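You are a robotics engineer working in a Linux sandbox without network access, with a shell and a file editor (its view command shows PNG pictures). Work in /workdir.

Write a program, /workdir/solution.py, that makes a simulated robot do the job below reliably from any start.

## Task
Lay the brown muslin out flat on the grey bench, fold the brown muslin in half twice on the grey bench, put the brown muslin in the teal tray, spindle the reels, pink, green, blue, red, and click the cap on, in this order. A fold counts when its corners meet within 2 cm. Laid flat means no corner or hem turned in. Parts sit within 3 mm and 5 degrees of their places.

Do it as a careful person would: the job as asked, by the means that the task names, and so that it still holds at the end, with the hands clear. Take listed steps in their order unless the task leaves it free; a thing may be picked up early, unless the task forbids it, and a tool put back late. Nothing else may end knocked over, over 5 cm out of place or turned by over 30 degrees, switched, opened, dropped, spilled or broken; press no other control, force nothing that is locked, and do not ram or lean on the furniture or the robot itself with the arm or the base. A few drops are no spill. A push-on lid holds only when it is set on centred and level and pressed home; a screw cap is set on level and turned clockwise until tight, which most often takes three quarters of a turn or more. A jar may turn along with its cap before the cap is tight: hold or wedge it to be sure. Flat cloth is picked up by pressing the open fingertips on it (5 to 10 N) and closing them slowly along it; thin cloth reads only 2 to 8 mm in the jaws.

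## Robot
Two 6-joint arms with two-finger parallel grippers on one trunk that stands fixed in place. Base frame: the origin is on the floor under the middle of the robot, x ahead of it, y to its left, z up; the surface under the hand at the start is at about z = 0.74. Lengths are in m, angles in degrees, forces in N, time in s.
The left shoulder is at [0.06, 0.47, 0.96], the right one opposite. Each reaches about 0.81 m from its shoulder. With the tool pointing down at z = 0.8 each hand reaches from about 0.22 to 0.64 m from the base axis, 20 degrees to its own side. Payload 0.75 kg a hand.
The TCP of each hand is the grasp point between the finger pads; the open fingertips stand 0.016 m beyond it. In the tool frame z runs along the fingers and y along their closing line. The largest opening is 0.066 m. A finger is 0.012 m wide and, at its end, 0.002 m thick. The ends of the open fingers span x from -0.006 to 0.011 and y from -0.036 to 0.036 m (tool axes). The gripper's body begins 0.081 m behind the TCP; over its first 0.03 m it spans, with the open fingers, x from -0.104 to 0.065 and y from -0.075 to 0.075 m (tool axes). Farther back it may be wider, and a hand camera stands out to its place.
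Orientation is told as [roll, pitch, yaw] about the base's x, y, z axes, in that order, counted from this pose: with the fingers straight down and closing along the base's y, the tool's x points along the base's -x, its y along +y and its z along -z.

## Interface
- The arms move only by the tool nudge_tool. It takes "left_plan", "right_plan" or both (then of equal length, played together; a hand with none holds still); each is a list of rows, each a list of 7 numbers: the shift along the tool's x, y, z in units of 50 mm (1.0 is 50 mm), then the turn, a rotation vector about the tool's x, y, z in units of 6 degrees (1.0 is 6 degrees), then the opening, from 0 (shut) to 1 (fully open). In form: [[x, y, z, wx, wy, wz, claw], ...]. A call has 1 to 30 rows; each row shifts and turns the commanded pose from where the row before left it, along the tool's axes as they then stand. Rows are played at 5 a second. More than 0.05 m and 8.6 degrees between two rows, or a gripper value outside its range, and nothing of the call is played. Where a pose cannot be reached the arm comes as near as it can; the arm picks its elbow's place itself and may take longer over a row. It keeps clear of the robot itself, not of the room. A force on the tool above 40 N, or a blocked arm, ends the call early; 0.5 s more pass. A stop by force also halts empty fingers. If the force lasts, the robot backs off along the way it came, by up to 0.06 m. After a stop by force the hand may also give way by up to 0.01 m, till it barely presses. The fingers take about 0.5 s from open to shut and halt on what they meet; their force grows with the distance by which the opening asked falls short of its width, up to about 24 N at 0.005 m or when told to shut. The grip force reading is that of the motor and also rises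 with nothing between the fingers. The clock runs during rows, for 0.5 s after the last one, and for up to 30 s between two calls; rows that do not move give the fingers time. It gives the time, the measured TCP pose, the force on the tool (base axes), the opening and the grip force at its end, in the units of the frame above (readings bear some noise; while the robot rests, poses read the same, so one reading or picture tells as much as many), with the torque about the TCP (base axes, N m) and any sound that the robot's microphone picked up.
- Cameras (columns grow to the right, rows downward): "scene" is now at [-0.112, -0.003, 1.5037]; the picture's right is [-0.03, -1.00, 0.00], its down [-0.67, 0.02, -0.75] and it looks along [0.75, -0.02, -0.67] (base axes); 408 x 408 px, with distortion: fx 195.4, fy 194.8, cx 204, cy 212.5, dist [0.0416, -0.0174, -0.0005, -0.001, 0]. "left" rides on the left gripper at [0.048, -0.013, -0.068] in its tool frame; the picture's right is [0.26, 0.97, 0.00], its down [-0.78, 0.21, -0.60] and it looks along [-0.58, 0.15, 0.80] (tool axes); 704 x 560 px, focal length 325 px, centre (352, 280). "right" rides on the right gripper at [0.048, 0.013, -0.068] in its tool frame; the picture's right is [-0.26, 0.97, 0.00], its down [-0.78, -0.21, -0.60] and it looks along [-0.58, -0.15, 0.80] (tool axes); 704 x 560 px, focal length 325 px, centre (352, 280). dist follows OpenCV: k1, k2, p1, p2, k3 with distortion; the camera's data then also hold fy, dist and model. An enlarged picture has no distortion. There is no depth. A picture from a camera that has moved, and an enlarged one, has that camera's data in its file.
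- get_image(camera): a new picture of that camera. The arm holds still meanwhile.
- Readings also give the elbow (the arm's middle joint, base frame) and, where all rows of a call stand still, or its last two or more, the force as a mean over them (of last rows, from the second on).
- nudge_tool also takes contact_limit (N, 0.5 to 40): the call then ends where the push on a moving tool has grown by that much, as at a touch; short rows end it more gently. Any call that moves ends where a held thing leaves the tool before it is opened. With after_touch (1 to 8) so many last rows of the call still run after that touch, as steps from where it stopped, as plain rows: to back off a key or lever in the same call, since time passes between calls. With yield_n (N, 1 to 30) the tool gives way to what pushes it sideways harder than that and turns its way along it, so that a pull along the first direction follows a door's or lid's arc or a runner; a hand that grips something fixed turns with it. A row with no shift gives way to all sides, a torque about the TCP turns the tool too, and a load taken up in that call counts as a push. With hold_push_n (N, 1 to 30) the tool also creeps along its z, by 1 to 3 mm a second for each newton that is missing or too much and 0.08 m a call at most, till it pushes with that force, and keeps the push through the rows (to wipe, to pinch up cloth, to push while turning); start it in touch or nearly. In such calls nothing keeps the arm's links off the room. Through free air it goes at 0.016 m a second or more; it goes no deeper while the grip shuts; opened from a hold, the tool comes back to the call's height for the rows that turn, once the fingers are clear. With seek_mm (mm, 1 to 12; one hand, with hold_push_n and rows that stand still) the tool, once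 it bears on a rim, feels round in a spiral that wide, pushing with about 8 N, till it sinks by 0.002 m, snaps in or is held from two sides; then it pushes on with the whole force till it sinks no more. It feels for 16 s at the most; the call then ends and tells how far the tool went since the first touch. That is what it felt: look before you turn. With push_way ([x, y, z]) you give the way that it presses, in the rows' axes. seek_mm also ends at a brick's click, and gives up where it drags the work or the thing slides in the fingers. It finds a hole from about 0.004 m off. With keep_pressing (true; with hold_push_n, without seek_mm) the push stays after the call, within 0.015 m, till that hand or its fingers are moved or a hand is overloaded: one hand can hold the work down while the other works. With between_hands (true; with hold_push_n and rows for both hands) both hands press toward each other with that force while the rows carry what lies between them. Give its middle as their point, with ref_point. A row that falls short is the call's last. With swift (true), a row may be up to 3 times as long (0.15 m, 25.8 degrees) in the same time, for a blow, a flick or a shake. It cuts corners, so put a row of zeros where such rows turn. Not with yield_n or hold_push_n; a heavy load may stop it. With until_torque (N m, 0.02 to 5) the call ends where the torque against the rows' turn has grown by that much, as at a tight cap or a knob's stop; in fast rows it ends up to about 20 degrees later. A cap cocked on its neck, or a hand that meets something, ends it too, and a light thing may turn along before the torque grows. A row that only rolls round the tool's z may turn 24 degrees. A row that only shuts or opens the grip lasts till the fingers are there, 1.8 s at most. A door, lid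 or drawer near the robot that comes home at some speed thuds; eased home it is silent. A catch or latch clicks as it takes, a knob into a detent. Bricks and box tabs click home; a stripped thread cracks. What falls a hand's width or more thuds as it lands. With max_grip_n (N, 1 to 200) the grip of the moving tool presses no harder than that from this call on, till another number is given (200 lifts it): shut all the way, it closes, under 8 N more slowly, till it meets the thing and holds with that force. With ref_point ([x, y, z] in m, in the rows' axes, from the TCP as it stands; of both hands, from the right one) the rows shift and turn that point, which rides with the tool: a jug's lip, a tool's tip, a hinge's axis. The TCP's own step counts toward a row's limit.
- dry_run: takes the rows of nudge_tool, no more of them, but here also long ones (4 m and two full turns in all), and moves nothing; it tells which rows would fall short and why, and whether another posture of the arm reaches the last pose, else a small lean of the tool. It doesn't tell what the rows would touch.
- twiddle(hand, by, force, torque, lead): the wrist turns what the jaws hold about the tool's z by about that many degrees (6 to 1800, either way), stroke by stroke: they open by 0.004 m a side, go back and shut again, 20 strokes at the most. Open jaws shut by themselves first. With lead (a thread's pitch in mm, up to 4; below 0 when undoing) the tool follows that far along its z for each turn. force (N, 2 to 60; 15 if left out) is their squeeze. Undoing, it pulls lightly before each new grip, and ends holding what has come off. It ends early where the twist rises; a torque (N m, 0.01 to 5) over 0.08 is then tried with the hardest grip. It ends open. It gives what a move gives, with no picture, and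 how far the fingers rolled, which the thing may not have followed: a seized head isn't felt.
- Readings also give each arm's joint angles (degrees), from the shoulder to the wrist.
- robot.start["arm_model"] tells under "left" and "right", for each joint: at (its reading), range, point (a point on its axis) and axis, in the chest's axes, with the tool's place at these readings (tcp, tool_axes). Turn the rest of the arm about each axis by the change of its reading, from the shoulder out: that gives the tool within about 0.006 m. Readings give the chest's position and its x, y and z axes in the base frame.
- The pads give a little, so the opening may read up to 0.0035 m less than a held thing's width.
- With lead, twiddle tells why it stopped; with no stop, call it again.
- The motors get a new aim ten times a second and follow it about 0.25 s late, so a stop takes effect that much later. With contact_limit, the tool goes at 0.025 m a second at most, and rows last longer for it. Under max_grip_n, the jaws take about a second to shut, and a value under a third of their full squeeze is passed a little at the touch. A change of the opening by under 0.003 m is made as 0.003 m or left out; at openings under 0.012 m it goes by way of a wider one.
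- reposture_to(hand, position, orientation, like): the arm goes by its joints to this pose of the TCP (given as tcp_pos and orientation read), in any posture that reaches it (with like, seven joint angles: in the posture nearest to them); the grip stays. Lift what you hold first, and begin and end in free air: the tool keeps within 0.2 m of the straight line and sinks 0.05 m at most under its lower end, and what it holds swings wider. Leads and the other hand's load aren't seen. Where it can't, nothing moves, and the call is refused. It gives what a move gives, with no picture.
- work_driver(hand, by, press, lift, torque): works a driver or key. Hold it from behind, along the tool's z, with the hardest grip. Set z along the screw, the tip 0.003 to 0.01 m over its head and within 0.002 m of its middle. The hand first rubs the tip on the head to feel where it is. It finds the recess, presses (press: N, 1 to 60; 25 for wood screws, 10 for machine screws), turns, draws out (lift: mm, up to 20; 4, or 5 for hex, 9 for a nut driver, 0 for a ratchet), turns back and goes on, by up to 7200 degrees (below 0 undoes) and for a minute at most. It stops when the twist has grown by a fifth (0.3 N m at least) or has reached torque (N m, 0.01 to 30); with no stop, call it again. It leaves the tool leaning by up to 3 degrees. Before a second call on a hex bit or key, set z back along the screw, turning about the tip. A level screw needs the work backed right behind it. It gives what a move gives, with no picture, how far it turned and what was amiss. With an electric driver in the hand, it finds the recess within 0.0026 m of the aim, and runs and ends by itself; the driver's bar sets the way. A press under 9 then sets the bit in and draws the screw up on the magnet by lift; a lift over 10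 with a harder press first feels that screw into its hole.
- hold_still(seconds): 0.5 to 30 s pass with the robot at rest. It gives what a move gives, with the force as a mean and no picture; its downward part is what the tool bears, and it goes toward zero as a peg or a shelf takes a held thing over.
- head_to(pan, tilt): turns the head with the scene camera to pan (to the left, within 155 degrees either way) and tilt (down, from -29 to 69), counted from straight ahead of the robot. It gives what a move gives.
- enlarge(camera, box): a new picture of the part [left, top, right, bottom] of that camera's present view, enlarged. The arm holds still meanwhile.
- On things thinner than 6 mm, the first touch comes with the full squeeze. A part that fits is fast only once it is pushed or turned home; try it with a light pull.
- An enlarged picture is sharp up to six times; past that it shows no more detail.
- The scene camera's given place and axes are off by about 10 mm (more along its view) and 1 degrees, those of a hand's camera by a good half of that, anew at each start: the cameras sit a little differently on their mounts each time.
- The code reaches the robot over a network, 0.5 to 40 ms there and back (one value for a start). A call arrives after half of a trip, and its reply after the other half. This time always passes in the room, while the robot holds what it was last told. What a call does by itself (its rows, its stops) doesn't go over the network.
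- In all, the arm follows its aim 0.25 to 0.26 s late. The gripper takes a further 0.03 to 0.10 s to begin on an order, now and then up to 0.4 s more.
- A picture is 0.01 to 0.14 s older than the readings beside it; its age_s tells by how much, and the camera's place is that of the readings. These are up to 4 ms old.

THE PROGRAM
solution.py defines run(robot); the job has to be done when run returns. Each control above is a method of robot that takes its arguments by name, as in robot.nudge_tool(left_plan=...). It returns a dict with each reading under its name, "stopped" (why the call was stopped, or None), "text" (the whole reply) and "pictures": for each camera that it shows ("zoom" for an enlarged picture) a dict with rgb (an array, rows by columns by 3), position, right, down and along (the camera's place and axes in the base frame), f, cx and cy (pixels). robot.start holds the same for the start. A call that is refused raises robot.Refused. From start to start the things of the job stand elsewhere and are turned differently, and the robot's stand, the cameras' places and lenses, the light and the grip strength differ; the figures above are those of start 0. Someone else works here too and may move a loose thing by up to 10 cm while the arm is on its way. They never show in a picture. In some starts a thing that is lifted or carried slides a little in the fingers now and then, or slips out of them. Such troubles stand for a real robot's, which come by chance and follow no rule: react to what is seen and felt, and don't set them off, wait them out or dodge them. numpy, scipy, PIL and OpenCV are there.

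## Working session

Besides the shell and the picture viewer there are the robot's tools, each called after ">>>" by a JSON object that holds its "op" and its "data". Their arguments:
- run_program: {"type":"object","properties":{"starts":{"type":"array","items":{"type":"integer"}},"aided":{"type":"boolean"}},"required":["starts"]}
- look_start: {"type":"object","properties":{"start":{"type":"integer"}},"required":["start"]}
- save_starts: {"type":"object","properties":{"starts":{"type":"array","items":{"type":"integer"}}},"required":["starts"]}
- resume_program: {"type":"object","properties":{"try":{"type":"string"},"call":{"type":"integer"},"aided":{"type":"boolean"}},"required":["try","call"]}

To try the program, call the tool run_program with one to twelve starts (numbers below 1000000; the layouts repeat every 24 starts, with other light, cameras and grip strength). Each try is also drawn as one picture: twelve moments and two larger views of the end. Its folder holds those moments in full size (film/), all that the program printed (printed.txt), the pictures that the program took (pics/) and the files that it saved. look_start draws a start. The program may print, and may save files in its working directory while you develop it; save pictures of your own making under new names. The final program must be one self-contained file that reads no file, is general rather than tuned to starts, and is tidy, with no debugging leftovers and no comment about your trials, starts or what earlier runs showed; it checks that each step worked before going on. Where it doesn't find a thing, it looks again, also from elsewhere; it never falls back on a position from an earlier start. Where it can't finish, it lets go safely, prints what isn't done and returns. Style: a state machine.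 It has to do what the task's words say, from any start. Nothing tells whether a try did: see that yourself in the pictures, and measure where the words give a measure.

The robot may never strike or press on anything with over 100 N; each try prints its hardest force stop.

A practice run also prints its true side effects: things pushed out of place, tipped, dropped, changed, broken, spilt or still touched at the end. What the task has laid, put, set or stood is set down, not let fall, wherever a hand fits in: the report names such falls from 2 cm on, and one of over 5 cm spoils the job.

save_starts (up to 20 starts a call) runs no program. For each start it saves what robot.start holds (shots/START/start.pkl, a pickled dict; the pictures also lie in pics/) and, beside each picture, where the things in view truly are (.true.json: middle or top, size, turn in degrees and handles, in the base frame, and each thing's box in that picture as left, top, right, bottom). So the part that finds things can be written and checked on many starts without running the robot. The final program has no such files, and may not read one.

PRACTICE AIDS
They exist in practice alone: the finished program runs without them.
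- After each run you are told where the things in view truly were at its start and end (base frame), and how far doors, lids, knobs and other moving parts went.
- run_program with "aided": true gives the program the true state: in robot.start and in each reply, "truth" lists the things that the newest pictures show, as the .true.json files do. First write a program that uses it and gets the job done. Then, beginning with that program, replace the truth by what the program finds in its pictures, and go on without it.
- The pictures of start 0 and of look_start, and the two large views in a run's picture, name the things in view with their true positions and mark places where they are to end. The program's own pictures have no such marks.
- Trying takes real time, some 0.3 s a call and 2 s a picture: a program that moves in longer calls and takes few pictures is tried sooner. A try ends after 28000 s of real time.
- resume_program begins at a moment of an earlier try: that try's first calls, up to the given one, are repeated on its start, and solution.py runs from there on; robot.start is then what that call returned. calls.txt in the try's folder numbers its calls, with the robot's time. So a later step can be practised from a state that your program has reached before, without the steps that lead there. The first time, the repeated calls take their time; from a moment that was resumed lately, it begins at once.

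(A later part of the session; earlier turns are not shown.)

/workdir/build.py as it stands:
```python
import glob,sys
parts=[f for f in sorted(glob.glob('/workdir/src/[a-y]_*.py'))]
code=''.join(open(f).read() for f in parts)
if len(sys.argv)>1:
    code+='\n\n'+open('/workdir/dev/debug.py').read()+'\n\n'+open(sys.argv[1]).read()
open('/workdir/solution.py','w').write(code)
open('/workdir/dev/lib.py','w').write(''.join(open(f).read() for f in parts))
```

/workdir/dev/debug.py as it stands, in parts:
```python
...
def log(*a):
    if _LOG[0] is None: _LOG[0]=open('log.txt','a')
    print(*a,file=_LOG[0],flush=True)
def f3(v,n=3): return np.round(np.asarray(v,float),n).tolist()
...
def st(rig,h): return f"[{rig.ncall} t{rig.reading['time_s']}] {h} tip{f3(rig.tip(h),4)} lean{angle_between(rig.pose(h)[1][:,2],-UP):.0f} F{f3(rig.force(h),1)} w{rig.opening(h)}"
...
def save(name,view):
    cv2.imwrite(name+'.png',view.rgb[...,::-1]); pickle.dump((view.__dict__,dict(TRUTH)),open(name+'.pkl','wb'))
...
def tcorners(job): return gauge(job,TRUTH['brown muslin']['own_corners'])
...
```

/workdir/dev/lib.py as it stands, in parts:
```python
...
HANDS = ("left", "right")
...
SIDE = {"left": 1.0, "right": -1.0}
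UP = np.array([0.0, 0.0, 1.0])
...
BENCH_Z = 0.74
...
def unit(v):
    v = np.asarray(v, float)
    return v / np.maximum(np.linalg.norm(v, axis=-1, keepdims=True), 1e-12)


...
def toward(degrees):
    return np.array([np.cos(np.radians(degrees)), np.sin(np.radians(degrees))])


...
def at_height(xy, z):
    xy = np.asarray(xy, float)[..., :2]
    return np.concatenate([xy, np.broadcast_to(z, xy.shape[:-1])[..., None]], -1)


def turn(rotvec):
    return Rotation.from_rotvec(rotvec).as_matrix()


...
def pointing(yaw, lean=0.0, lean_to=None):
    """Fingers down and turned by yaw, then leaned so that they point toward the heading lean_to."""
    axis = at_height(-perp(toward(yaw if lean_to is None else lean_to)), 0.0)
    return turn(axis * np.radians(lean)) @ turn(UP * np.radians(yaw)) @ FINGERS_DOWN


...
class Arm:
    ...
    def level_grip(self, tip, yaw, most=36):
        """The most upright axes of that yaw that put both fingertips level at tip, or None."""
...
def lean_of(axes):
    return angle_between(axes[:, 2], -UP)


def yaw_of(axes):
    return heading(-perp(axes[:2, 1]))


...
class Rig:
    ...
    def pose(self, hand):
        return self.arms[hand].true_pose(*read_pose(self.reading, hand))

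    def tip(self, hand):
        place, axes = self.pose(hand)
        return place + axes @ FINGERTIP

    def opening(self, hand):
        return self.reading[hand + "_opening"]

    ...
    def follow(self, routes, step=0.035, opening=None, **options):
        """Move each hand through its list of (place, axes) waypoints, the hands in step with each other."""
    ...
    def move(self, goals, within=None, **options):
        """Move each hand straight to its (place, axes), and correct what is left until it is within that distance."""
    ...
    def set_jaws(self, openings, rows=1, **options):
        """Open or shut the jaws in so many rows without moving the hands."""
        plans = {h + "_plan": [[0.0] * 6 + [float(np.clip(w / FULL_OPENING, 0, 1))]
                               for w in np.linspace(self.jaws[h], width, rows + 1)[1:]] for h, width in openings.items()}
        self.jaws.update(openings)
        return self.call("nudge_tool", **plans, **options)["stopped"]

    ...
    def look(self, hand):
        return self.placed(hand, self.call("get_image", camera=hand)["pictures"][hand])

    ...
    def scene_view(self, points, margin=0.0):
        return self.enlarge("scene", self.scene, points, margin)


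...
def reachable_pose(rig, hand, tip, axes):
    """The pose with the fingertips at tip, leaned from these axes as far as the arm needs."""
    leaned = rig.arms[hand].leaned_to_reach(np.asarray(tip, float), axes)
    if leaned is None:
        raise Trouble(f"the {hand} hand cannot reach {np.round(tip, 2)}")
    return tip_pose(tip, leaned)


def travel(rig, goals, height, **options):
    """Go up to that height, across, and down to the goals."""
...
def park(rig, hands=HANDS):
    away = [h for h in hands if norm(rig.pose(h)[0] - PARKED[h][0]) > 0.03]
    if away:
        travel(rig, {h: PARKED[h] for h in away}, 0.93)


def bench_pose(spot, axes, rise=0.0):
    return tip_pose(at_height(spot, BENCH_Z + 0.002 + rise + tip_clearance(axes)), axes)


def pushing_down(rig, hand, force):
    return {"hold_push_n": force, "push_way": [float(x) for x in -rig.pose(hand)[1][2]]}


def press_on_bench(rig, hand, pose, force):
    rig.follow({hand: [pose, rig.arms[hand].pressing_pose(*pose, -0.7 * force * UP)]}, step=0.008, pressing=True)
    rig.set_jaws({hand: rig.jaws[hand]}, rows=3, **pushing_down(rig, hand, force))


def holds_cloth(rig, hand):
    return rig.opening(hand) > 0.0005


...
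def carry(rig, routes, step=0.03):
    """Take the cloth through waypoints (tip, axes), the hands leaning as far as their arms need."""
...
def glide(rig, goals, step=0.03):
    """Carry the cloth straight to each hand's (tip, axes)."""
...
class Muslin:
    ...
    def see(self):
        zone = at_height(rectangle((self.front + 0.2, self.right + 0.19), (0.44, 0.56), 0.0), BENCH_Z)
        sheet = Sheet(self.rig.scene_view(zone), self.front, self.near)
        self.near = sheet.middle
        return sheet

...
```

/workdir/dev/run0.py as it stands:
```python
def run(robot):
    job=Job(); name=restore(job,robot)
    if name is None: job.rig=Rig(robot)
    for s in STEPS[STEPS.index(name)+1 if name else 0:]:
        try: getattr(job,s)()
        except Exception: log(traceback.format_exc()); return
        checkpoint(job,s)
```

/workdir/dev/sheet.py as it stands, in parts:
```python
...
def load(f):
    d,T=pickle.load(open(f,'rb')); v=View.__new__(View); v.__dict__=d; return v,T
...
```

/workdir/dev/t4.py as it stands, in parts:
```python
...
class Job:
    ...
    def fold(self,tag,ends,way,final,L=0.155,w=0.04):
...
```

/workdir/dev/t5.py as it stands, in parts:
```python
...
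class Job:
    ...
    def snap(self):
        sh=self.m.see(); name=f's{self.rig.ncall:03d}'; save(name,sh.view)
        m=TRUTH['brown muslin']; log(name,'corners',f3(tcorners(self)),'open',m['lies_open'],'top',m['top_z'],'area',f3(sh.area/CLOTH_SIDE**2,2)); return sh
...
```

```bash
cd /workdir; R=runs/020_start14; grep -v '^$' $R/log.txt | cut -c1-330; ./m 4 330 $R/p?_[1-4].png
```

```text
restore /workdir/runs/018_start14/ck_0173_fold1.pkl 0.0004
   [178 t286.5] right tip[0.3735, -0.03, 0.7437] lean0 F[0.7, 1.9, 8.7] w0.0396 grip 0.2 [[1.0, 3.0, 0.0], [1.0, 3.0, 0.0], [0.0, 0.0, 0.0], [0.0, 0.0, 0.0]]
   [180 t288.6] right tip[0.372, -0.0311, 0.7436] lean1 F[-2.0, -3.3, 10.2] w0.0134 grip 0.1 [[-4.0, 16.0, 2.0], [-4.0, 9.0, 0.0], [-6.0, -12.0, 0.0], [-6.0, -12.0, -1.0]]
   [182 t290.1] right tip[0.3729, -0.0311, 0.744] lean1 F[-1.8, -1.0, 9.4] w0.0016 grip 28.8 [[-19.0, 44.0, 7.0], [-16.0, 22.0, 0.0], [-6.0, -15.0, 0.0], [-7.0, -16.0, -1.0]]
   [184 t292.1] right tip[0.3699, -0.0357, 0.7879] lean2 F[0.2, 0.7, -1.8] w0.0016 grip 28.7 [[-29.0, 52.0, 18.0], [-23.0, 36.0, 11.0], [-8.0, -26.0, 0.0], [-9.0, -29.0, -1.0]]
   [194 t306.0] left tip[0.3638, 0.1907, 0.7441] lean0 F[2.4, -1.7, 10.6] w0.0397 grip 0.1 [[0.0, 0.0, 0.0], [-1.0, -0.0, 0.0], [0.0, 0.0, 0.0], [-1.0, 1.0, 0.0]]
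   [196 t308.1] left tip[0.3637, 0.1931, 0.744] lean0 F[1.5, 0.0, 12.9] w0.0123 grip 1.6 [[-3.0, -9.0, 1.0], [-2.0, -8.0, 0.0], [0.0, -6.0, 0.0], [8.0, 0.0, 18.0]]
   [198 t314.2] left tip[0.3632, 0.1942, 0.7439] lean1 F[0.2, 0.4, 10.3] w0.0018 grip 29.4 [[-3.0, -9.0, 1.0], [-3.0, -8.0, 0.0], [0.0, -6.0, 0.0], [8.0, -1.0, 18.0]]
   [200 t316.2] left tip[0.3574, 0.1964, 0.7962] lean2 F[-0.1, 0.7, -2.3] w0.0018 grip 29.2 [[-6.0, -22.0, 0.0], [-1.0, -20.0, 0.0], [-8.0, 8.0, 0.0], [-1.0, -1.0, 43.0]]
   [210 t328.9] left tip[0.4188, 0.0824, 0.7433] lean1 F[-0.8, 0.3, 7.2] w0.0548 grip 0.4 [[0.0, 0.0, 0.0], [0.0, 0.0, 0.0], [0.0, -1.0, 0.0], [1.0, -1.0, 0.0]]
   [212 t331.8] left tip[0.4179, 0.0816, 0.7435] lean1 F[-0.3, -0.4, 11.6] w0.0124 grip 1.8 [[3.0, 8.0, 0.0], [2.0, 6.0, 0.0], [6.0, -3.0, 0.0], [-2.0, -7.0, 0.0]]
   [214 t337.3] left tip[0.4176, 0.0815, 0.7435] lean1 F[1.9, -2.1, 8.8] w0.0039 grip 3.3 [[2.0, 12.0, 0.0], [1.0, 10.0, 0.0], [8.0, -3.0, 0.0], [-6.0, -11.0, -1.0]]
   [216 t339.3] left tip[0.4138, 0.0848, 0.7891] lean3 F[1.2, -0.7, -2.1] w0.002 grip 28.9 [[8.0, 18.0, 0.0], [7.0, 17.0, 0.0], [8.0, -6.0, 0.0], [-9.0, -16.0, -1.0]]
   [226 t352.6] right tip[0.4392, -0.0609, 0.7432] lean0 F[2.4, 2.9, 13.0] w0.0296 grip 0.1 [[1.0, -1.0, 0.0], [1.0, -1.0, 0.0], [0.0, 0.0, 0.0], [0.0, 0.0, 0.0]]
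   [228 t354.8] right tip[0.4398, -0.0643, 0.7434] lean1 F[-3.2, -1.9, 10.5] w0.0141 grip 0.1 [[10.0, -17.0, 0.0], [4.0, -9.0, 0.0], [0.0, -1.0, 0.0], [0.0, 0.0, 0.0]]
   [230 t355.9] right tip[0.4407, -0.0649, 0.7434] lean1 F[1.0, 1.8, 14.9] w0.0018 grip 29.3 [[13.0, -20.0, 0.0], [4.0, -9.0, 0.0], [0.0, -1.0, 0.0], [0.0, 0.0, 0.0]]
   [232 t358.1] right tip[0.4358, -0.0675, 0.7869] lean2 F[1.3, 1.2, -2.2] w0.0018 grip 28.9 [[17.0, -34.0, 0.0], [0.0, -11.0, 0.0], [0.0, -1.0, 0.0], [0.0, 0.0, 0.0]]
s238 corners [[0.346, -0.106, 0.741], [0.331, -0.078, 0.741], [0.327, 0.23, 0.742], [0.315, 0.194, 0.741]] open 0.44 top 0.773 area 0.46
== checkpoint 238 tests 365.1
```

View /workdir/view/a.png

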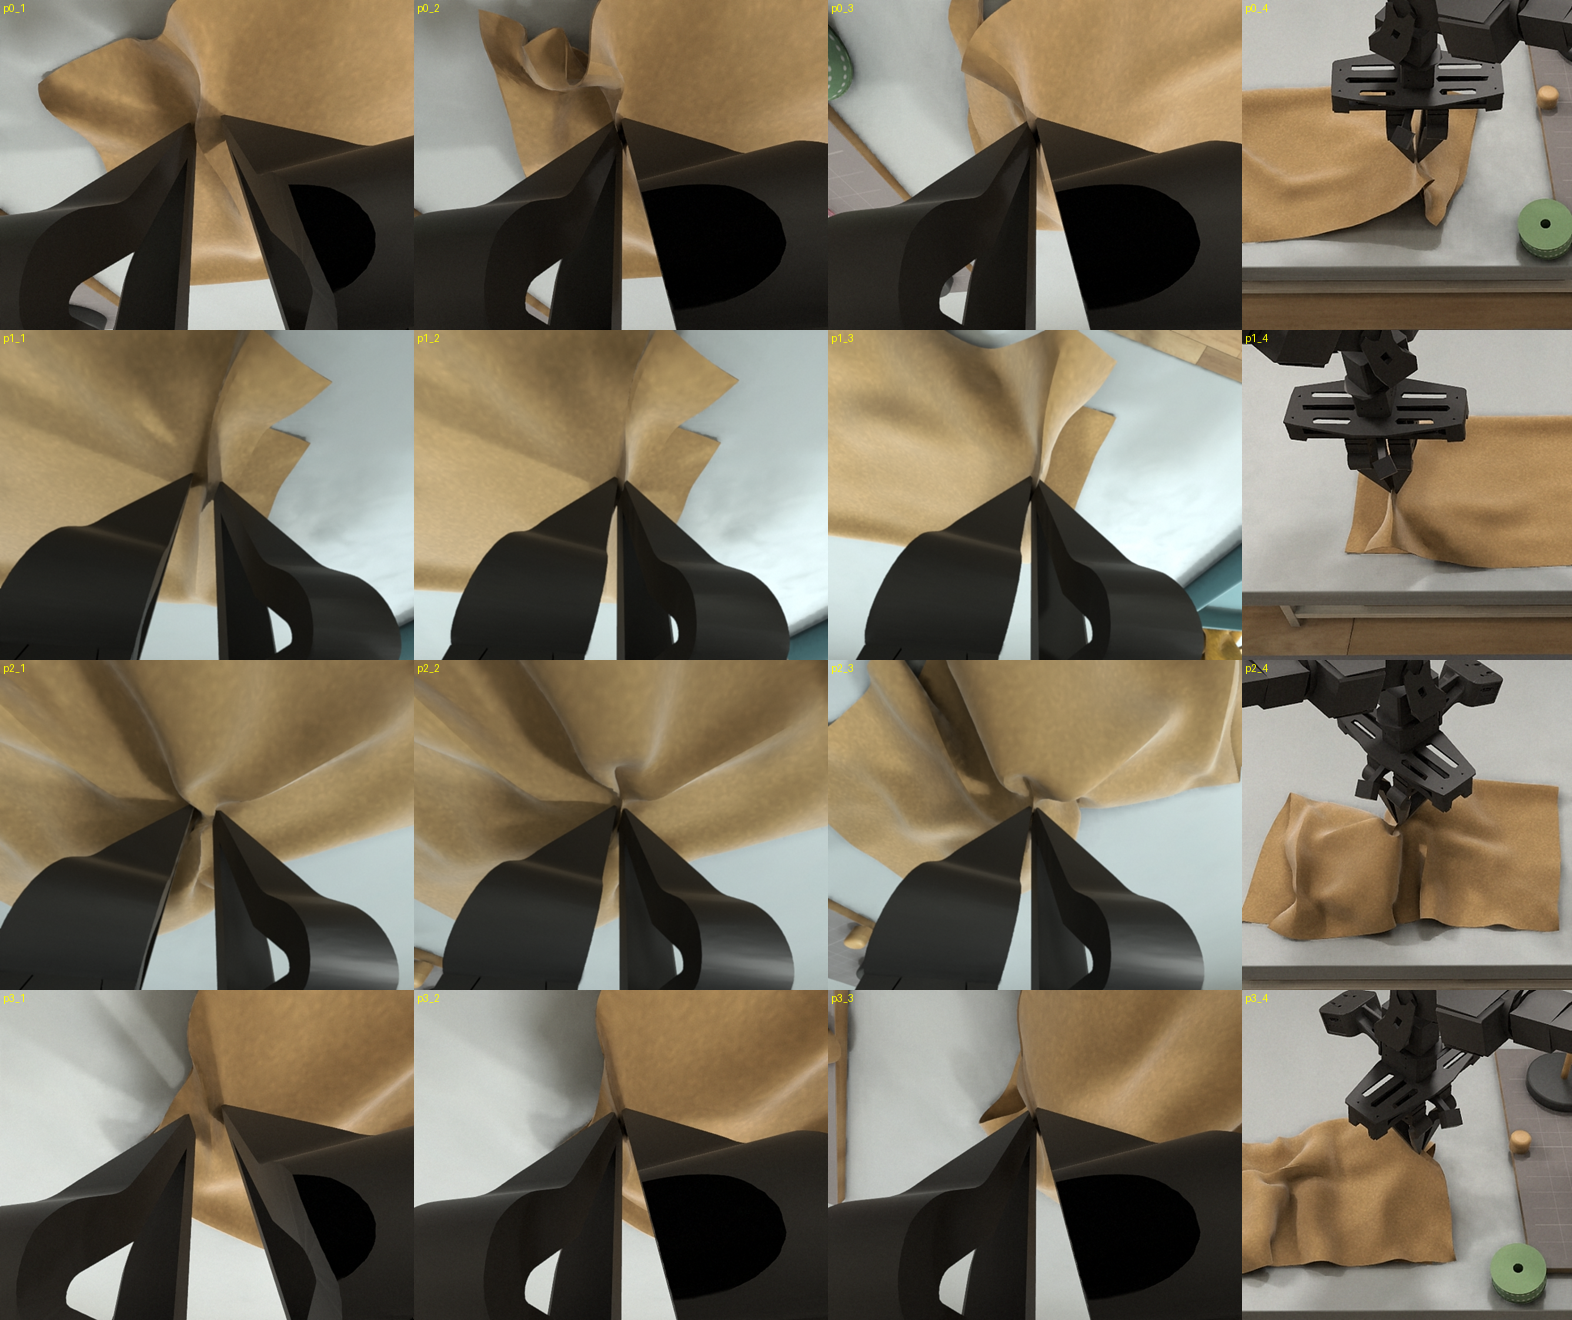

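```bash
cd /workdir && python - <<'E'
import pickle
for f in ('runs/018_start14/s173.pkl','runs/018_start14/s209.pkl'):
    print(pickle.load(open(f,'rb'))[1]['brown muslin'])
E
cat > dev/fold.body <<'E'
    def shot(self,tag):
        rig=self.rig
        save(f'{tag}',rig.scene_view(np.array([[0.3,-0.15,0.95],[0.3,0.3,0.95],[0.68,0.1,0.8],[0.28,0.1,0.74]])))
        log(tag,f3(tcorners(self)),[rig.opening(h) for h in HANDS],[f3(rig.tip(h)) for h in HANDS])
    def straddle(self,tag,h,corner,inward,yaw,d=0.016,w=0.046,F=5.0):
        rig=self.rig; spot=corner[:2]+d*inward
        R=rig.arms[h].level_grip(at_height(spot,BENCH_Z),yaw); P=bench_pose(spot,R); log(tag,h,f3(spot),yaw,round(lean_of(R)))
        travel(rig,{h:bench_pose(spot,R,0.03)},0.85,opening={h:w})
        rig.move({h:bench_pose(spot,R,0.012)},within=0.002)
        press_on_bench(rig,h,P,F); C=tcorners(self)
        def say(j):
            save(f'{tag}_{h}{j}',rig.look(h)); log('  ',st(rig,h),'grip',rig.reading[h+'_grip_force'],f3((tcorners(self)-C)*1000,0))
        say(0)
        rig.set_jaws({h:0.014},rows=3,**pushing_down(rig,h,F)); say(1)
        rig.set_jaws({h:0.0},**pushing_down(rig,h,F))
        rig.follow({h:[P,bench_pose(spot,R,0.025)]},step=0.012); say(2)
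        return spot,R
    def over(self,tag,G,idx,way,turns,lift,near):
        rig=self.rig
        glide(rig,{h:(at_height(near[h],BENCH_Z+lift),G[h][1]) for h in HANDS},step=0.02)
        self.shot(tag+'_b'); C=tcorners(self)
        for h in HANDS: save(f'{tag}_b{h}',rig.look(h))
        across=unit(G['left'][0]-G['right'][0]); routes={}
        for h in HANDS:
            goal=(C[idx[h]][:2] if isinstance(idx[h],int) else idx[h](C))-0.008*way-SIDE[h]*0.011*across; a=rig.tip(h)[:2]
            routes[h]=[(at_height(a+t*(goal-a),BENCH_Z+u),turn(UP*np.radians(turns[h]*t))@pointing(yaw_of(G[h][1]))) for t,u in ((0.25,0.8*lift),(0.5,0.55*lift),(0.75,0.3*lift),(0.92,0.025),(1,0.012))]
        carry(rig,routes,step=0.018)
        self.shot(tag+'_d')
        for h in HANDS: save(f'{tag}_d{h}',rig.look(h))
        rig.set_jaws({h:0.03 for h in HANDS},rows=2)
        rig.follow({h:[reachable_pose(rig,h,rig.tip(h)+[0,0,0.05],rig.pose(h)[1])] for h in HANDS},step=0.015)
        for h in HANDS: save(f'{tag}_r{h}',rig.look(h))
        park(rig); self.snap()
E
cat > dev/t5.body <<'E'
    def fold1(self):
        C=tcorners(self)
        G={'right':self.straddle('f1','right',C[0],toward(45),45),'left':self.straddle('f1','left',C[3],toward(-45),-35)}
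        self.over('f1',G,{'right':1,'left':2},toward(0),{'right':90,'left':0},0.19,{h:G[h][0] for h in HANDS})
STEPS=['survey','first','cross','hem','hem2','end','fold1']
E
cat dev/job0.py dev/fold.body dev/t5.body dev/run0.py > dev/t5.py && python build.py dev/t5.py
```

```text
{'name': 'brown muslin', 'centre': [0.41, 0.083, 0.742], 'corners': [[0.307, 0.246, 0.742], [0.341, -0.107, 0.741], [0.509, -0.085, 0.753], [0.483, 0.259, 0.748]], 'top_z': 0.764, 'own_corners': [[0.341, -0.107, 0.741], [0.344, -0.091, 0.741], [0.337, 0.265, 0.742], [0.307, 0.246, 0.742]], 'lies_open': 0.52}
{'name': 'brown muslin', 'centre': [0.46, 0.024, 0.753], 'corners': [[0.316, 0.093, 0.741], [0.337, -0.066, 0.741], [0.518, -0.05, 0.76], [0.569, 0.112, 0.741]], 'top_z': 0.781, 'own_corners': [[0.373, 0.093, 0.744], [0.46, 0.005, 0.741], [0.508, 0.154, 0.742], [0.316, 0.093, 0.741]], 'lies_open': 0.33}
```

>>> {"op": "resume_program", "data": {"try": "014_start14", "call": 136, "aided": true}}

```text
start 14: the program ran to its end; ended at 255 s after 24 calls; force stops 0; side effects: ck tray was pushed out of place; ck muslin is still touched; picture: runs/021_start14/film.png
truly, at the start (base frame, m): brown muslin middle [0.536, 0.073, 0.763], its own corners [[0.502, 0.062, 0.741], [0.557, -0.037, 0.756], [0.5, 0.121, 0.789], [0.489, 0.205, 0.746]], 18% lying open; grey bench top [0.68, 0.035, 0.74], turned -90.0 degrees; tray top [0.434, 0.324, 0.745], turned -90.0 degrees; pink lace reel middle [0.422, -0.282, 0.76], turned -176.0 degrees; green lace reel middle [0.311, -0.159, 0.756], turned -144.0 degrees; blue lace reel middle [0.392, -0.385, 0.756], turned -86.0 degrees; red lace reel middle [0.314, -0.298, 0.758], turned -81.0 degrees; wooden end cap middle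 [0.47, -0.183, 0.757], turned -60.0 degrees; small project board middle [0.47, -0.27, 0.744], turned -90.0 degrees; reel spindle middle [0.56, -0.245, 0.805], turned -90.0 degrees; teal tray middle [0.434, 0.324, 0.755], turned -90.0 degrees
truly, at the end (base frame, m): brown muslin middle [0.413, 0.033, 0.774], its own corners [[0.296, -0.096, 0.924], [0.536, -0.13, 0.742], [0.563, 0.219, 0.741], [0.244, 0.129, 0.693]], 70% lying open; grey bench top [0.68, 0.035, 0.74], turned -90.0 degrees; tray top [0.418, 0.573, 0.745], turned -89.0 degrees; pink lace reel middle [0.422, -0.282, 0.76], turned -176.0 degrees; green lace reel middle [0.311, -0.159, 0.756], turned -144.0 degrees; blue lace reel middle [0.392, -0.385, 0.756], turned -86.0 degrees; red lace reel middle [0.314, -0.298, 0.758], turned -81.0 degrees; wooden end cap middle [0.47, -0.183, 0.757], turned -60.0 degrees; small project board middle [0.47, -0.27, 0.744], turned -90.0 degrees; reel spindle middle [0.56, -0.245, 0.805], turned -90.0 degrees; teal tray middle [0.418, 0.573, 0.755], turned -89.0 degrees
```

```bash
cd /workdir; R=runs/021_start14; grep -v '^$' $R/log.txt | cut -c1-330; ./m 5 320 $R/f1_right?.png $R/f1_{d,r}right.png $R/f1_left?.png $R/f1_{d,r}left.png $R/f1_b*.png $R/f1_d.png $R/s*.png
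```

```text
restore /workdir/runs/015_start14/ck_0136_end.pkl 0.0002
f1 right [0.313, -0.081] 45 0
   [144 t231.6] right tip[0.3133, -0.0781, 0.7439] lean1 F[0.5, -1.0, 6.3] w0.0455 grip 0.0 [[0.0, 0.0, 0.0], [0.0, 0.0, 0.0], [0.0, 0.0, 0.0], [0.0, 0.0, 0.0]]
   [146 t233.9] right tip[0.3122, -0.0776, 0.7437] lean1 F[-0.7, -0.5, 8.1] w0.0136 grip 0.7 [[12.0, -4.0, 3.0], [-8.0, -3.0, 0.0], [1.0, -2.0, 0.0], [-7.0, -5.0, -2.0]]
   [149 t240.8] right tip[0.3116, -0.0809, 0.7598] lean0 F[1.9, 2.9, -2.6] w0.0022 grip 3.2 [[-2.0, -5.0, 26.0], [-16.0, -5.0, 0.0], [0.0, -4.0, 0.0], [-9.0, -8.0, -2.0]]
f1 left [0.303, 0.242] -35 0
   [154 t247.2] left tip[0.2998, 0.2451, 0.7439] lean1 F[0.4, -0.4, 3.4] w0.0459 grip 0.2 [[0.0, 0.0, 0.0], [0.0, 0.0, 0.0], [0.0, 0.0, 0.0], [0.0, 0.0, 0.0]]
   [156 t249.0] left tip[0.2996, 0.2423, 0.744] lean1 F[-1.8, 0.6, 7.3] w0.0129 grip 0.6 [[-1.0, 1.0, -4.0], [-1.0, 1.0, 0.0], [-4.0, 1.0, 0.0], [6.0, 6.0, 0.0]]
   STOP 158 stopped in row 4 (left hand): the held thing left the tool; the commanded pose is now the measured one
   [159 t252.3] left tip[0.297, 0.2455, 0.7634] lean2 F[0.9, 0.0, -1.7] w0.0 grip 23.2 [[-1.0, 4.0, -5.0], [-2.0, 4.0, 0.0], [-11.0, 4.0, 0.0], [-4.0, -0.0, 3.0]]
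Traceback (most recent call last):
  File "solution.py", line 1302, in run
    try: getattr(job,s)()
         ~~~~~~~~~~~~~~^^
  File "solution.py", line 1296, in fold1
    self.over('f1',G,{'right':1,'left':2},toward(0),{'right':90,'left':0},0.19,{h:G[h][0] for h in HANDS})
    ~~~~~~~~~^^^^^^^^^^^^^^^^^^^^^^^^^^^^^^^^^^^^^^^^^^^^^^^^^^^^^^^^^^^^^^^^^^^^^^^^^^^^^^^^^^^^^^^^^^^^^
  File "solution.py", line 1279, in over
    glide(rig,{h:(at_height(near[h],BENCH_Z+lift),G[h][1]) for h in HANDS},step=0.02)
    ~~~~~^^^^^^^^^^^^^^^^^^^^^^^^^^^^^^^^^^^^^^^^^^^^^^^^^^^^^^^^^^^^^^^^^^^^^^^^^^^^
  File "solution.py", line 978, in glide
    carry(rig, routes, step)
    ~~~~~^^^^^^^^^^^^^^^^^^^
  File "solution.py", line 967, in carry
    raise Trouble("the muslin slipped out of the fingers")
<run_path>.Trouble: the muslin slipped out of the fingersTraceback (most recent call last):
  File "/workdir/dev/mont.py", line 5, in <module>
    ims=[Image.open(f).convert('RGB') for f in fs]
         ~~~~~~~~~~^^^
    fp = builtins.open(filename, "rb")
FileNotFoundError: [Errno 2] No such file or directory: 'runs/021_start14/f1_dright.png'
```

View /workdir/view/a.png

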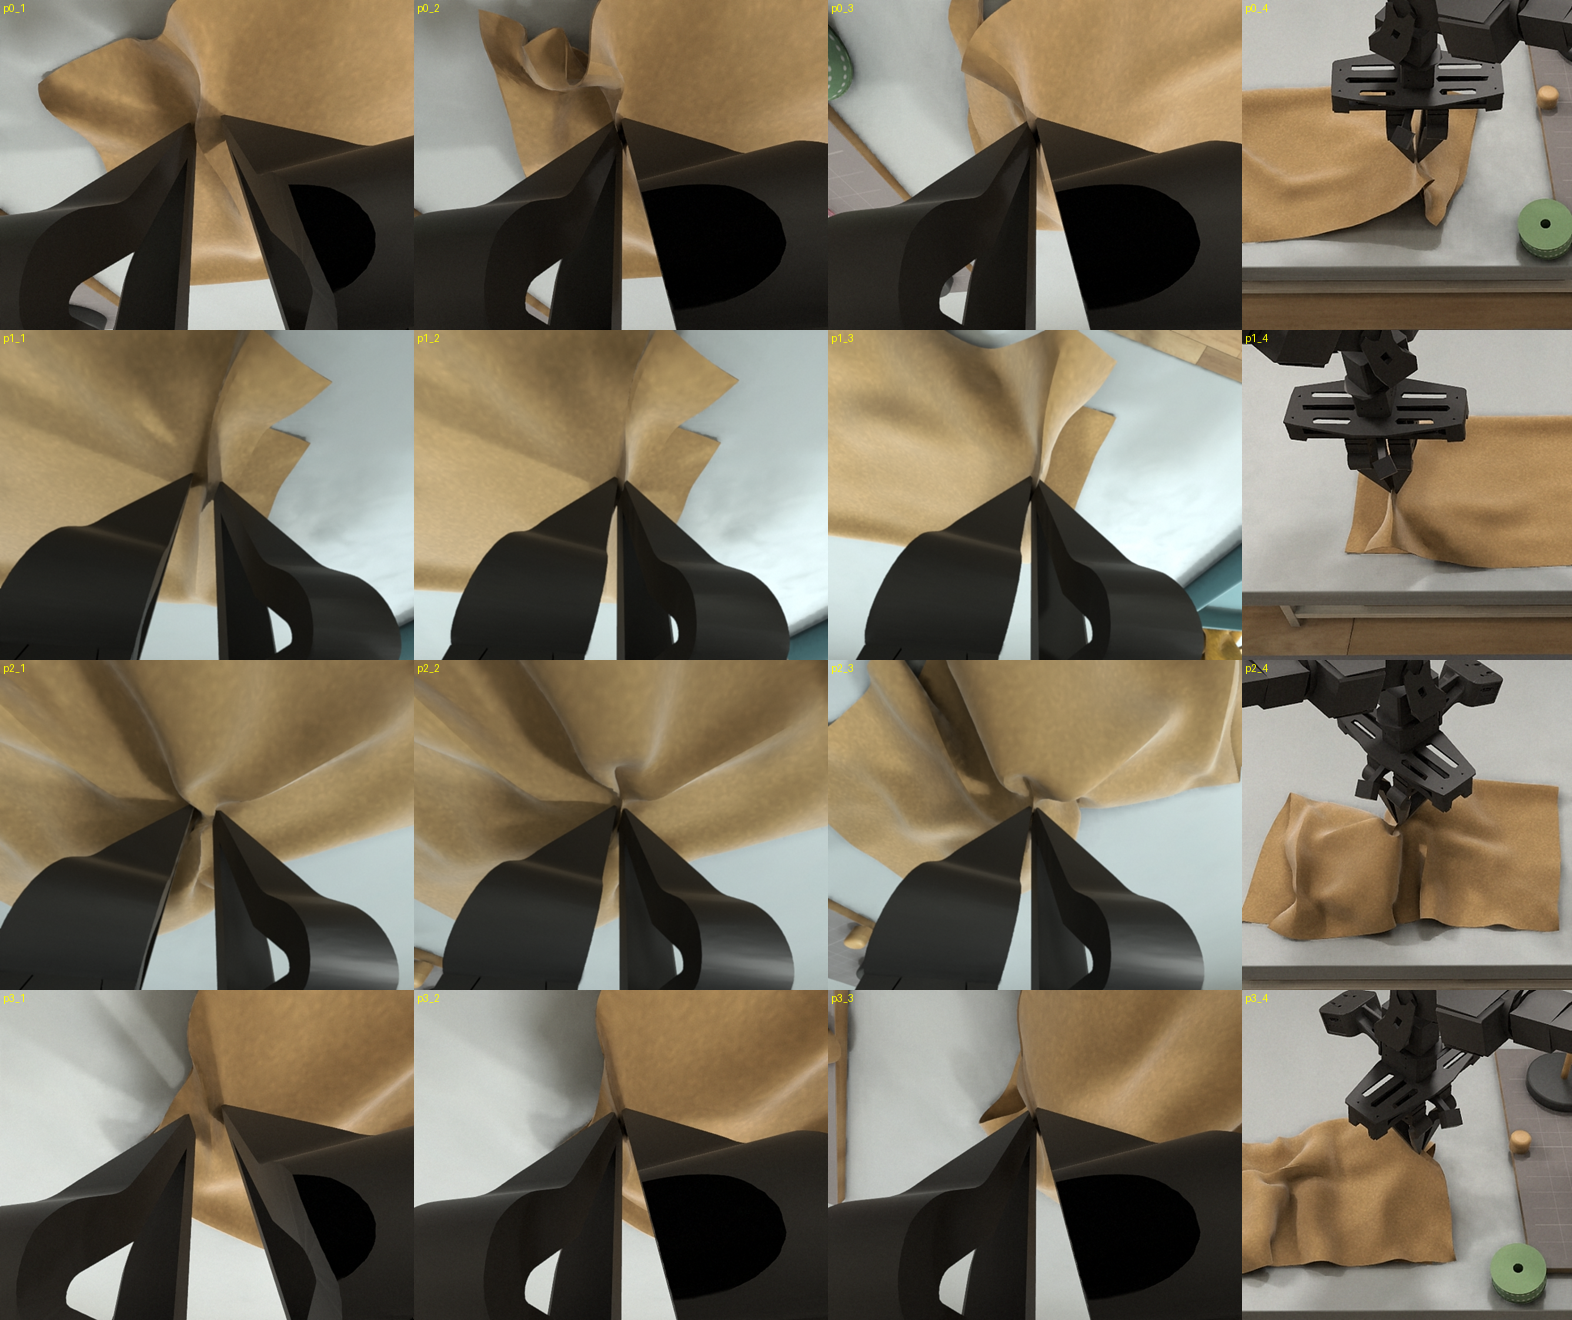

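```bash
cd /workdir && sed -i "s/^ims=\[Image.open(f).convert('RGB') for f in fs\]/import os; fs=[f for f in fs if os.path.exists(f)]\nims=[Image.open(f).convert('RGB') for f in fs]/" dev/mont.py && cat dev/mont.py m; R=runs/021_start14; ./m 3 380 $R/f1_right?.png $R/f1_left?.png
```

```text
import sys,glob
from PIL import Image,ImageDraw
# usage: mont.py out cols height files...
out,cols,h=sys.argv[1],int(sys.argv[2]),int(sys.argv[3]); fs=sys.argv[4:]
import os; fs=[f for f in fs if os.path.exists(f)]
ims=[Image.open(f).convert('RGB') for f in fs]
ims=[i.resize((int(i.width*h/i.height),h),Image.BICUBIC) for i in ims]
rows=[ims[i:i+cols] for i in range(0,len(ims),cols)]
W=Image.new('RGB',(max(sum(i.width for i in r) for r in rows),h*len(rows)))
d=ImageDraw.Draw(W);k=0
for j,r in enumerate(rows):
    x=0
    for i in r:
        W.paste(i,(x,j*h)); d.text((x+3,j*h+2),fs[k].split('/')[-1][:-4],fill=(255,255,0)); x+=i.width;k+=1
W.save(out)
#!/bin/bash
# usage: ./m cols height files...  -> view/a.png
python /workdir/dev/mont.py /workdir/view/a.png "$@"
```

View /workdir/view/a.png

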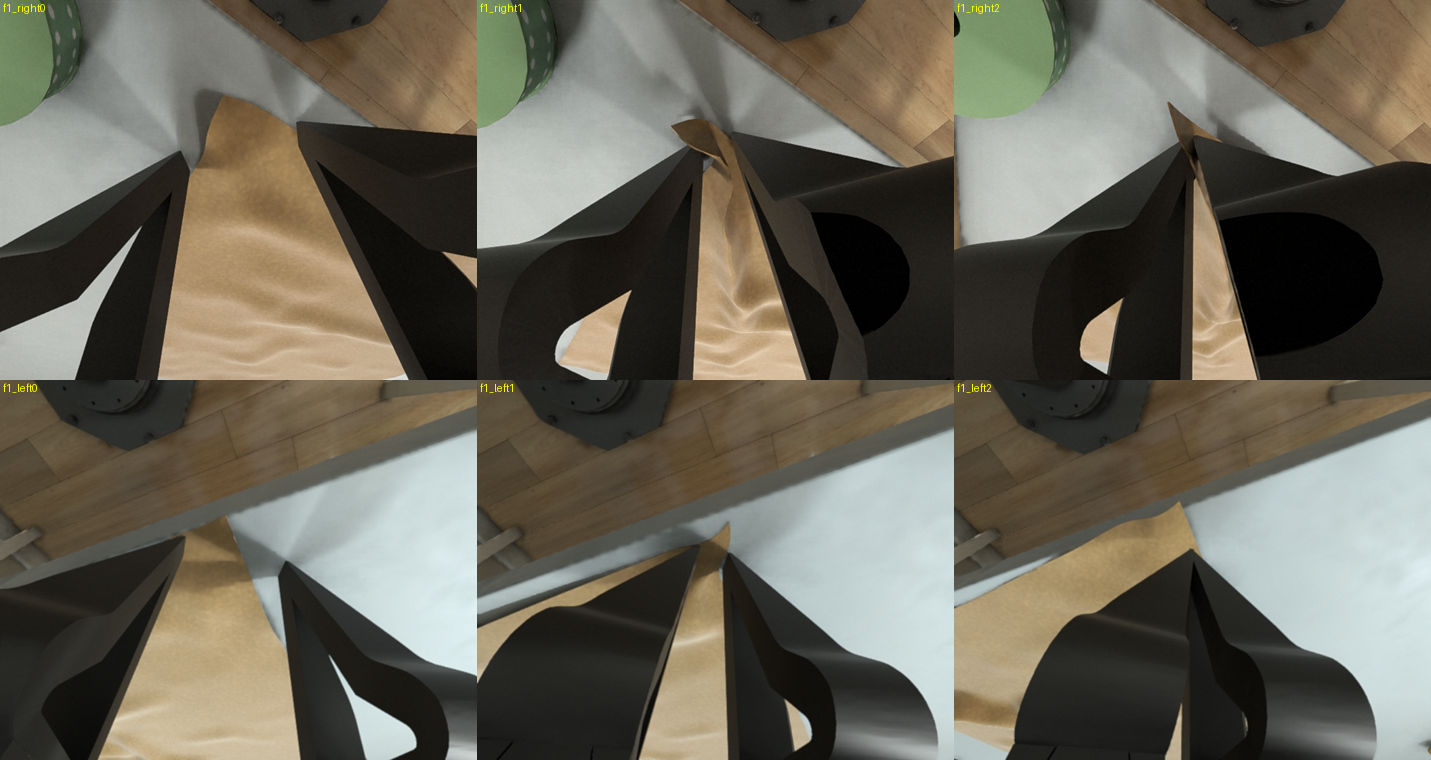

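```bash
cd /workdir && cat > dev/t5.body <<'E'
    def grab(self,tag,h,where,inward,yaw,**k):
        for n in range(4):
            self.m.see()
            G=self.straddle(f'{tag}{"abcd"[n]}',h,where(tcorners(self)),inward,yaw,**k)
            if holds_cloth(self.rig,h): return G
            k=dict(d=0.024,w=0.032,F=7)
    def fold1(self):
        G={'left':self.grab('f1','left',lambda C:C[3],toward(-45),-45,d=0.017,w=0.05),'right':self.grab('f1','right',lambda C:C[0],toward(45),45,d=0.017,w=0.05)}
        self.over('f1',G,{'right':1,'left':2},toward(0),{'right':90,'left':0},0.19,{h:G[h][0]+[0.02,0] for h in HANDS})
STEPS=['survey','first','cross','hem','hem2','end','fold1']
E
cat dev/job0.py dev/fold.body dev/t5.body dev/run0.py > dev/t5.py && python build.py dev/t5.py
```

```text
(no output)
```

>>> {"op": "resume_program", "data": {"try": "014_start14", "call": 136, "aided": true}}

```text
start 14: the program ran to its end; ended at 263 s after 37 calls; force stops 0; side effects: ck tray was pushed out of place; picture: runs/022_start14/film.png
truly, at the start (base frame, m): brown muslin middle [0.536, 0.073, 0.763], its own corners [[0.502, 0.062, 0.741], [0.557, -0.037, 0.756], [0.5, 0.121, 0.789], [0.489, 0.205, 0.746]], 18% lying open; grey bench top [0.68, 0.035, 0.74], turned -90.0 degrees; tray top [0.434, 0.324, 0.745], turned -90.0 degrees; pink lace reel middle [0.422, -0.282, 0.76], turned -176.0 degrees; green lace reel middle [0.311, -0.159, 0.756], turned -144.0 degrees; blue lace reel middle [0.392, -0.385, 0.756], turned -86.0 degrees; red lace reel middle [0.314, -0.298, 0.758], turned -81.0 degrees; wooden end cap middle [0.47, -0.183, 0.757], turned -60.0 degrees; small project board middle [0.47, -0.27, 0.744], turned -90.0 degrees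; reel spindle middle [0.56, -0.245, 0.805], turned -90.0 degrees; teal tray middle [0.434, 0.324, 0.755], turned -90.0 degrees
truly, at the end (base frame, m): brown muslin middle [0.482, 0.084, 0.743], its own corners [[0.545, -0.083, 0.744], [0.552, -0.092, 0.741], [0.543, 0.262, 0.741], [0.587, 0.254, 0.747]], 50% lying open; grey bench top [0.68, 0.035, 0.74], turned -90.0 degrees; tray top [0.418, 0.573, 0.745], turned -89.0 degrees; pink lace reel middle [0.422, -0.282, 0.76], turned -176.0 degrees; green lace reel middle [0.311, -0.159, 0.756], turned -144.0 degrees; blue lace reel middle [0.392, -0.385, 0.756], turned -86.0 degrees; red lace reel middle [0.314, -0.298, 0.758], turned -81.0 degrees; wooden end cap middle [0.47, -0.183, 0.757], turned -60.0 degrees; teal tray middle [0.418, 0.573, 0.755], turned -89.0 degrees; small project board middle [0.47, -0.27, 0.744], turned -90.0 degrees; reel spindle middle [0.56, -0.245, 0.805], turned -90.0 degrees; yellow t-shirt middle [0.643, 0.549, 0.772], its own corners (two of the hem, then the upper outer ends) [[0.564, 0.545, 0.741], [0.636, 0.553, 0.741], [0.692, 0.451, 0.741], [0.588, 0.626, 0.741]], the middle of its top edge [0.727, 0.527, 0.745], 20% lying open
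```

```bash
cd /workdir; R=runs/022_start14; grep -v '^$' $R/log.txt | cut -c1-330; ./m 5 320 $R/f1?_right?.png $R/f1_{d,r}right.png $R/f1?_left?.png $R/f1_{d,r}left.png $R/f1_b*.png $R/f1_d.png $R/s*.png
```

```text
restore /workdir/runs/015_start14/ck_0136_end.pkl 0.0002
f1a left [0.304, 0.242] -45 0
   [142 t228.9] left tip[0.3013, 0.2435, 0.743] lean0 F[1.5, -1.2, 1.5] w0.0499 grip 0.0 [[0.0, 0.0, 0.0], [0.0, 0.0, 0.0], [0.0, 0.0, 0.0], [0.0, 0.0, 0.0]]
   [144 t230.9] left tip[0.3022, 0.2465, 0.7429] lean1 F[0.6, 1.5, 3.8] w0.0123 grip 0.7 [[-3.0, 1.0, 0.0], [0.0, 0.0, 0.0], [0.0, 0.0, 0.0], [2.0, 0.0, 2.0]]
   [147 t233.4] left tip[0.2997, 0.2475, 0.761] lean1 F[0.6, 0.4, -3.2] w0.0015 grip 29.4 [[-7.0, 6.0, 0.0], [-3.0, 4.0, 0.0], [-3.0, 4.0, 0.0], [-1.0, 2.0, 20.0]]
f1a right [0.307, -0.074] 45 0
   [154 t241.0] right tip[0.3069, -0.0719, 0.7439] lean1 F[0.9, 0.8, 6.8] w0.0495 grip 0.1 [[0.0, 0.0, 0.0], [0.0, 0.0, 0.0], [0.0, 0.0, 0.0], [0.0, 0.0, 0.0]]
   [156 t243.4] right tip[0.3041, -0.0727, 0.7441] lean0 F[-2.2, -1.9, 7.2] w0.0135 grip 0.0 [[-1.0, -4.0, 1.0], [-16.0, -5.0, 0.0], [-1.0, -5.0, 0.0], [-1.0, -2.0, 0.0]]
   [159 t246.7] right tip[0.3025, -0.075, 0.7587] lean1 F[0.8, 3.2, -2.4] w0.0016 grip 29.3 [[-6.0, -4.0, 20.0], [-18.0, -6.0, 0.0], [-1.0, -5.0, 0.0], [-1.0, -2.0, 1.0]]
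f1_b [[0.311, -0.09, 0.929], [0.554, -0.091, 0.742], [0.545, 0.263, 0.741], [0.31, 0.25, 0.939]] [0.0015, 0.0016] [[0.319, 0.24, 0.928], [0.326, -0.076, 0.926]]
f1_d [[0.559, -0.087, 0.758], [0.554, -0.091, 0.742], [0.544, 0.263, 0.741], [0.528, 0.251, 0.772]] [0.0015, 0.0018] [[0.537, 0.242, 0.762], [0.543, -0.071, 0.754]]
s173 corners [[0.547, -0.082, 0.744], [0.554, -0.091, 0.741], [0.544, 0.263, 0.741], [0.588, 0.255, 0.747]] open 0.5 top 0.762 area 0.52
== checkpoint 173 fold1 262.9
```

View /workdir/view/a.png

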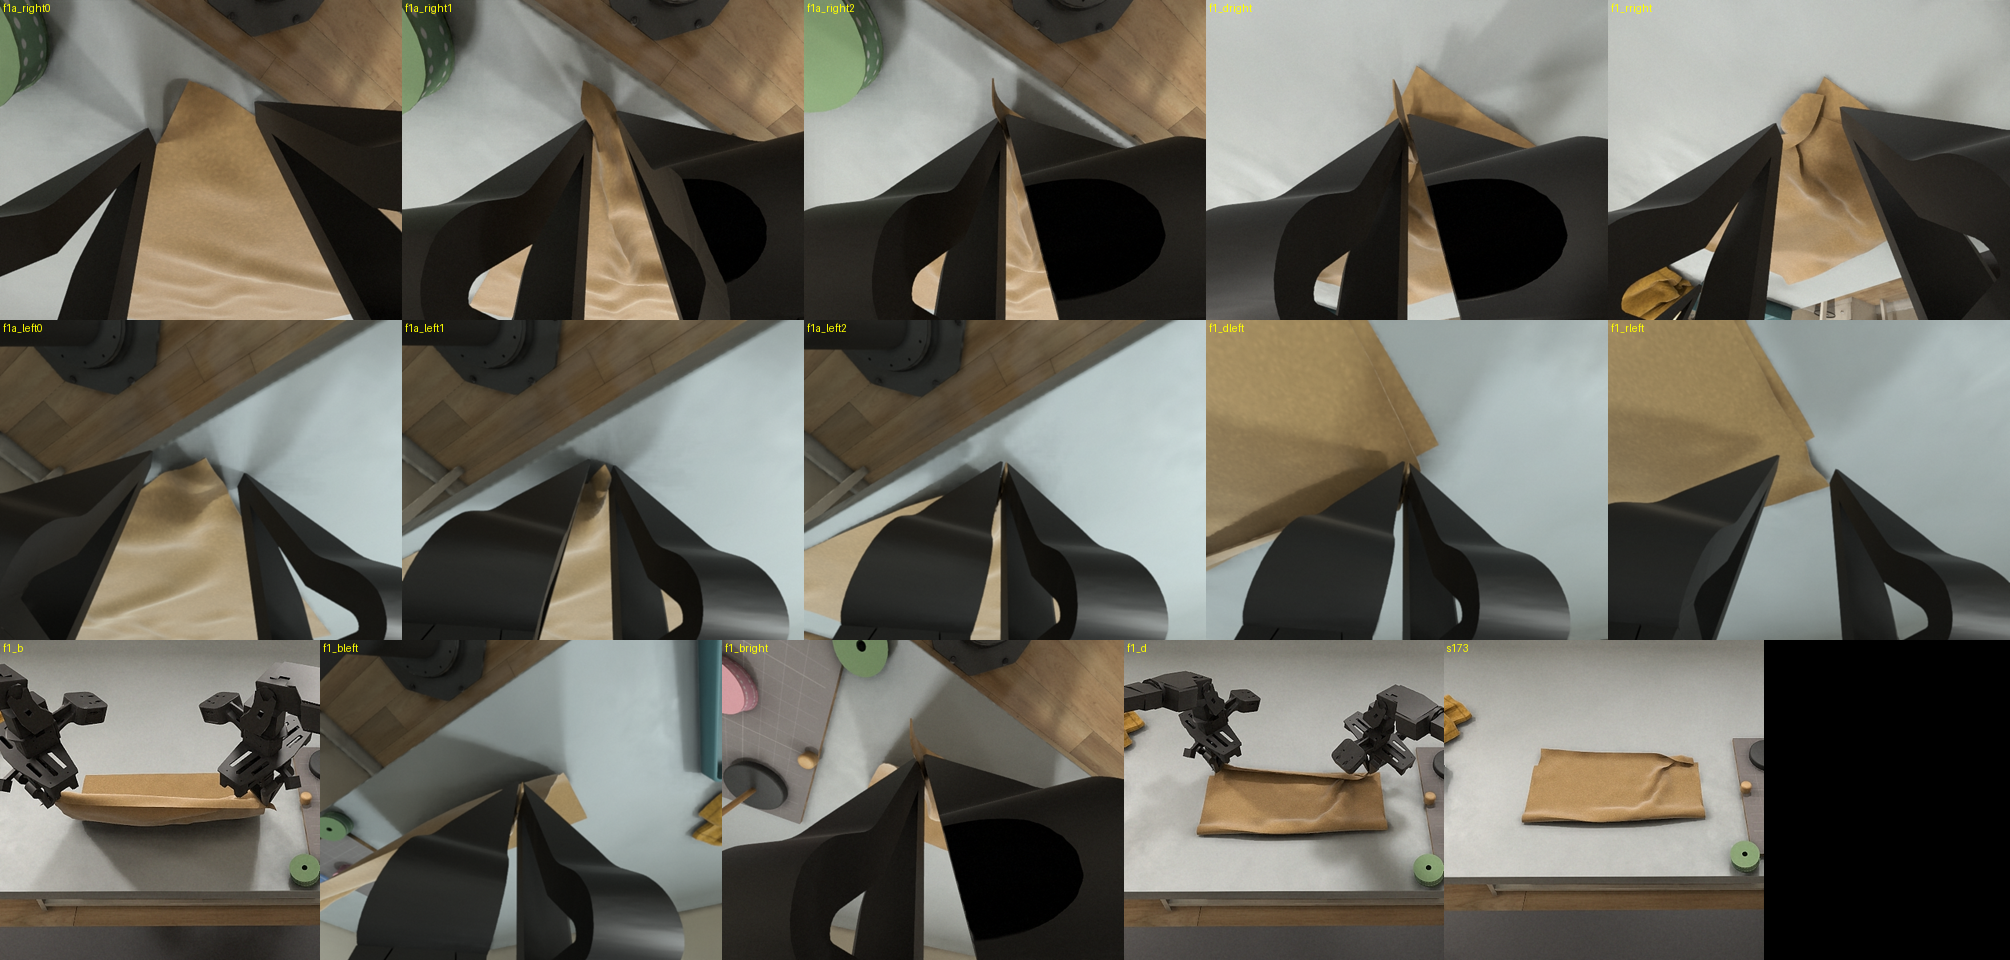

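```bash
cd /workdir && python - <<'E'
s=open('dev/fold.body').read()
i=s.index('    def over(')
s=s[:i]+'''    def grab(self,tag,h,where,inward,yaw,**k):
        for n in range(4):
            self.m.see()
            G=self.straddle(f'{tag}{"abcd"[n]}',h,where(tcorners(self)),inward,yaw,**k)
            if holds_cloth(self.rig,h): return G
    def over(self,tag,G,idx,way,lift,near,short=0.036):
        rig=self.rig
        glide(rig,{h:(at_height(near[h],BENCH_Z+lift),G[h][1]) for h in HANDS},step=0.02)
        self.shot(tag+'_b'); C=tcorners(self)
        for h in HANDS: save(f'{tag}_b{h}',rig.look(h))
        across=unit(G['left'][0]-G['right'][0]); routes={}
        for h in HANDS:
            goal=idx[h](C)-short*way-SIDE[h]*0.009*across; a=rig.tip(h)[:2]; log('goal',h,f3(goal))
            routes[h]=[(at_height(a+t*(goal-a),BENCH_Z+u),pointing(yaw_of(G[h][1]))) for t,u in ((0.25,0.8*lift),(0.5,0.55*lift),(0.75,0.3*lift),(0.92,0.028),(1,0.012))]
        carry(rig,routes,step=0.018)
        carry(rig,{h:routes[h][-1:] for h in HANDS},step=0.018)
        self.shot(tag+'_d')
        for h in HANDS: save(f'{tag}_d{h}',rig.look(h))
        rig.set_jaws({h:0.04 for h in HANDS},rows=2)
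        rig.follow({h:[reachable_pose(rig,h,rig.tip(h)+[0,0,0.05],rig.pose(h)[1])] for h in HANDS},step=0.015)
        for h in HANDS: save(f'{tag}_r{h}',rig.look(h))
        park(rig); self.snap()
    def fold1(self):
        G={'left':self.grab('f1','left',lambda C:C[3],toward(-45),-45,d=0.017,w=0.056),'right':self.grab('f1','right',lambda C:C[0],toward(45),45,d=0.017,w=0.056)}
        self.over('f1',G,{'right':lambda C:C[1,:2],'left':lambda C:C[2,:2]},toward(0),0.2,{h:np.array([self.front-0.015,G[h][0][1]]) for h in HANDS})
    def fold2(self):
        sh=self.m.see(); tip=lambda w: sh.edge[np.argmax(sh.edge@toward(w))]
        a,b=tip(-135),tip(135)
        G={'left':self.grab('f2','left',lambda C:a,toward(45),-135,d=0.02,w=0.06),'right':self.grab('f2','right',lambda C:(C[0]+C[1])/2,toward(135),135,d=0.019,w=0.062)}
        self.over('f2',G,{'right':lambda C:(C[2]+C[3])[:2]/2,'left':lambda C:(C[2]+C[3])[:2]/2+b-tip(45)},toward(90),0.2,{h:np.array([G[h][0][0],self.yr-0.03]) for h in HANDS})
'''
open('dev/fold.body','w').write(s)
E
echo "STEPS=['survey','first','cross','hem','hem2','end','fold1','fold2']" > dev/t5.body
cat dev/job0.py dev/fold.body dev/t5.body dev/run0.py > dev/t5.py && python build.py dev/t5.py
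```

```text
(no output)
```

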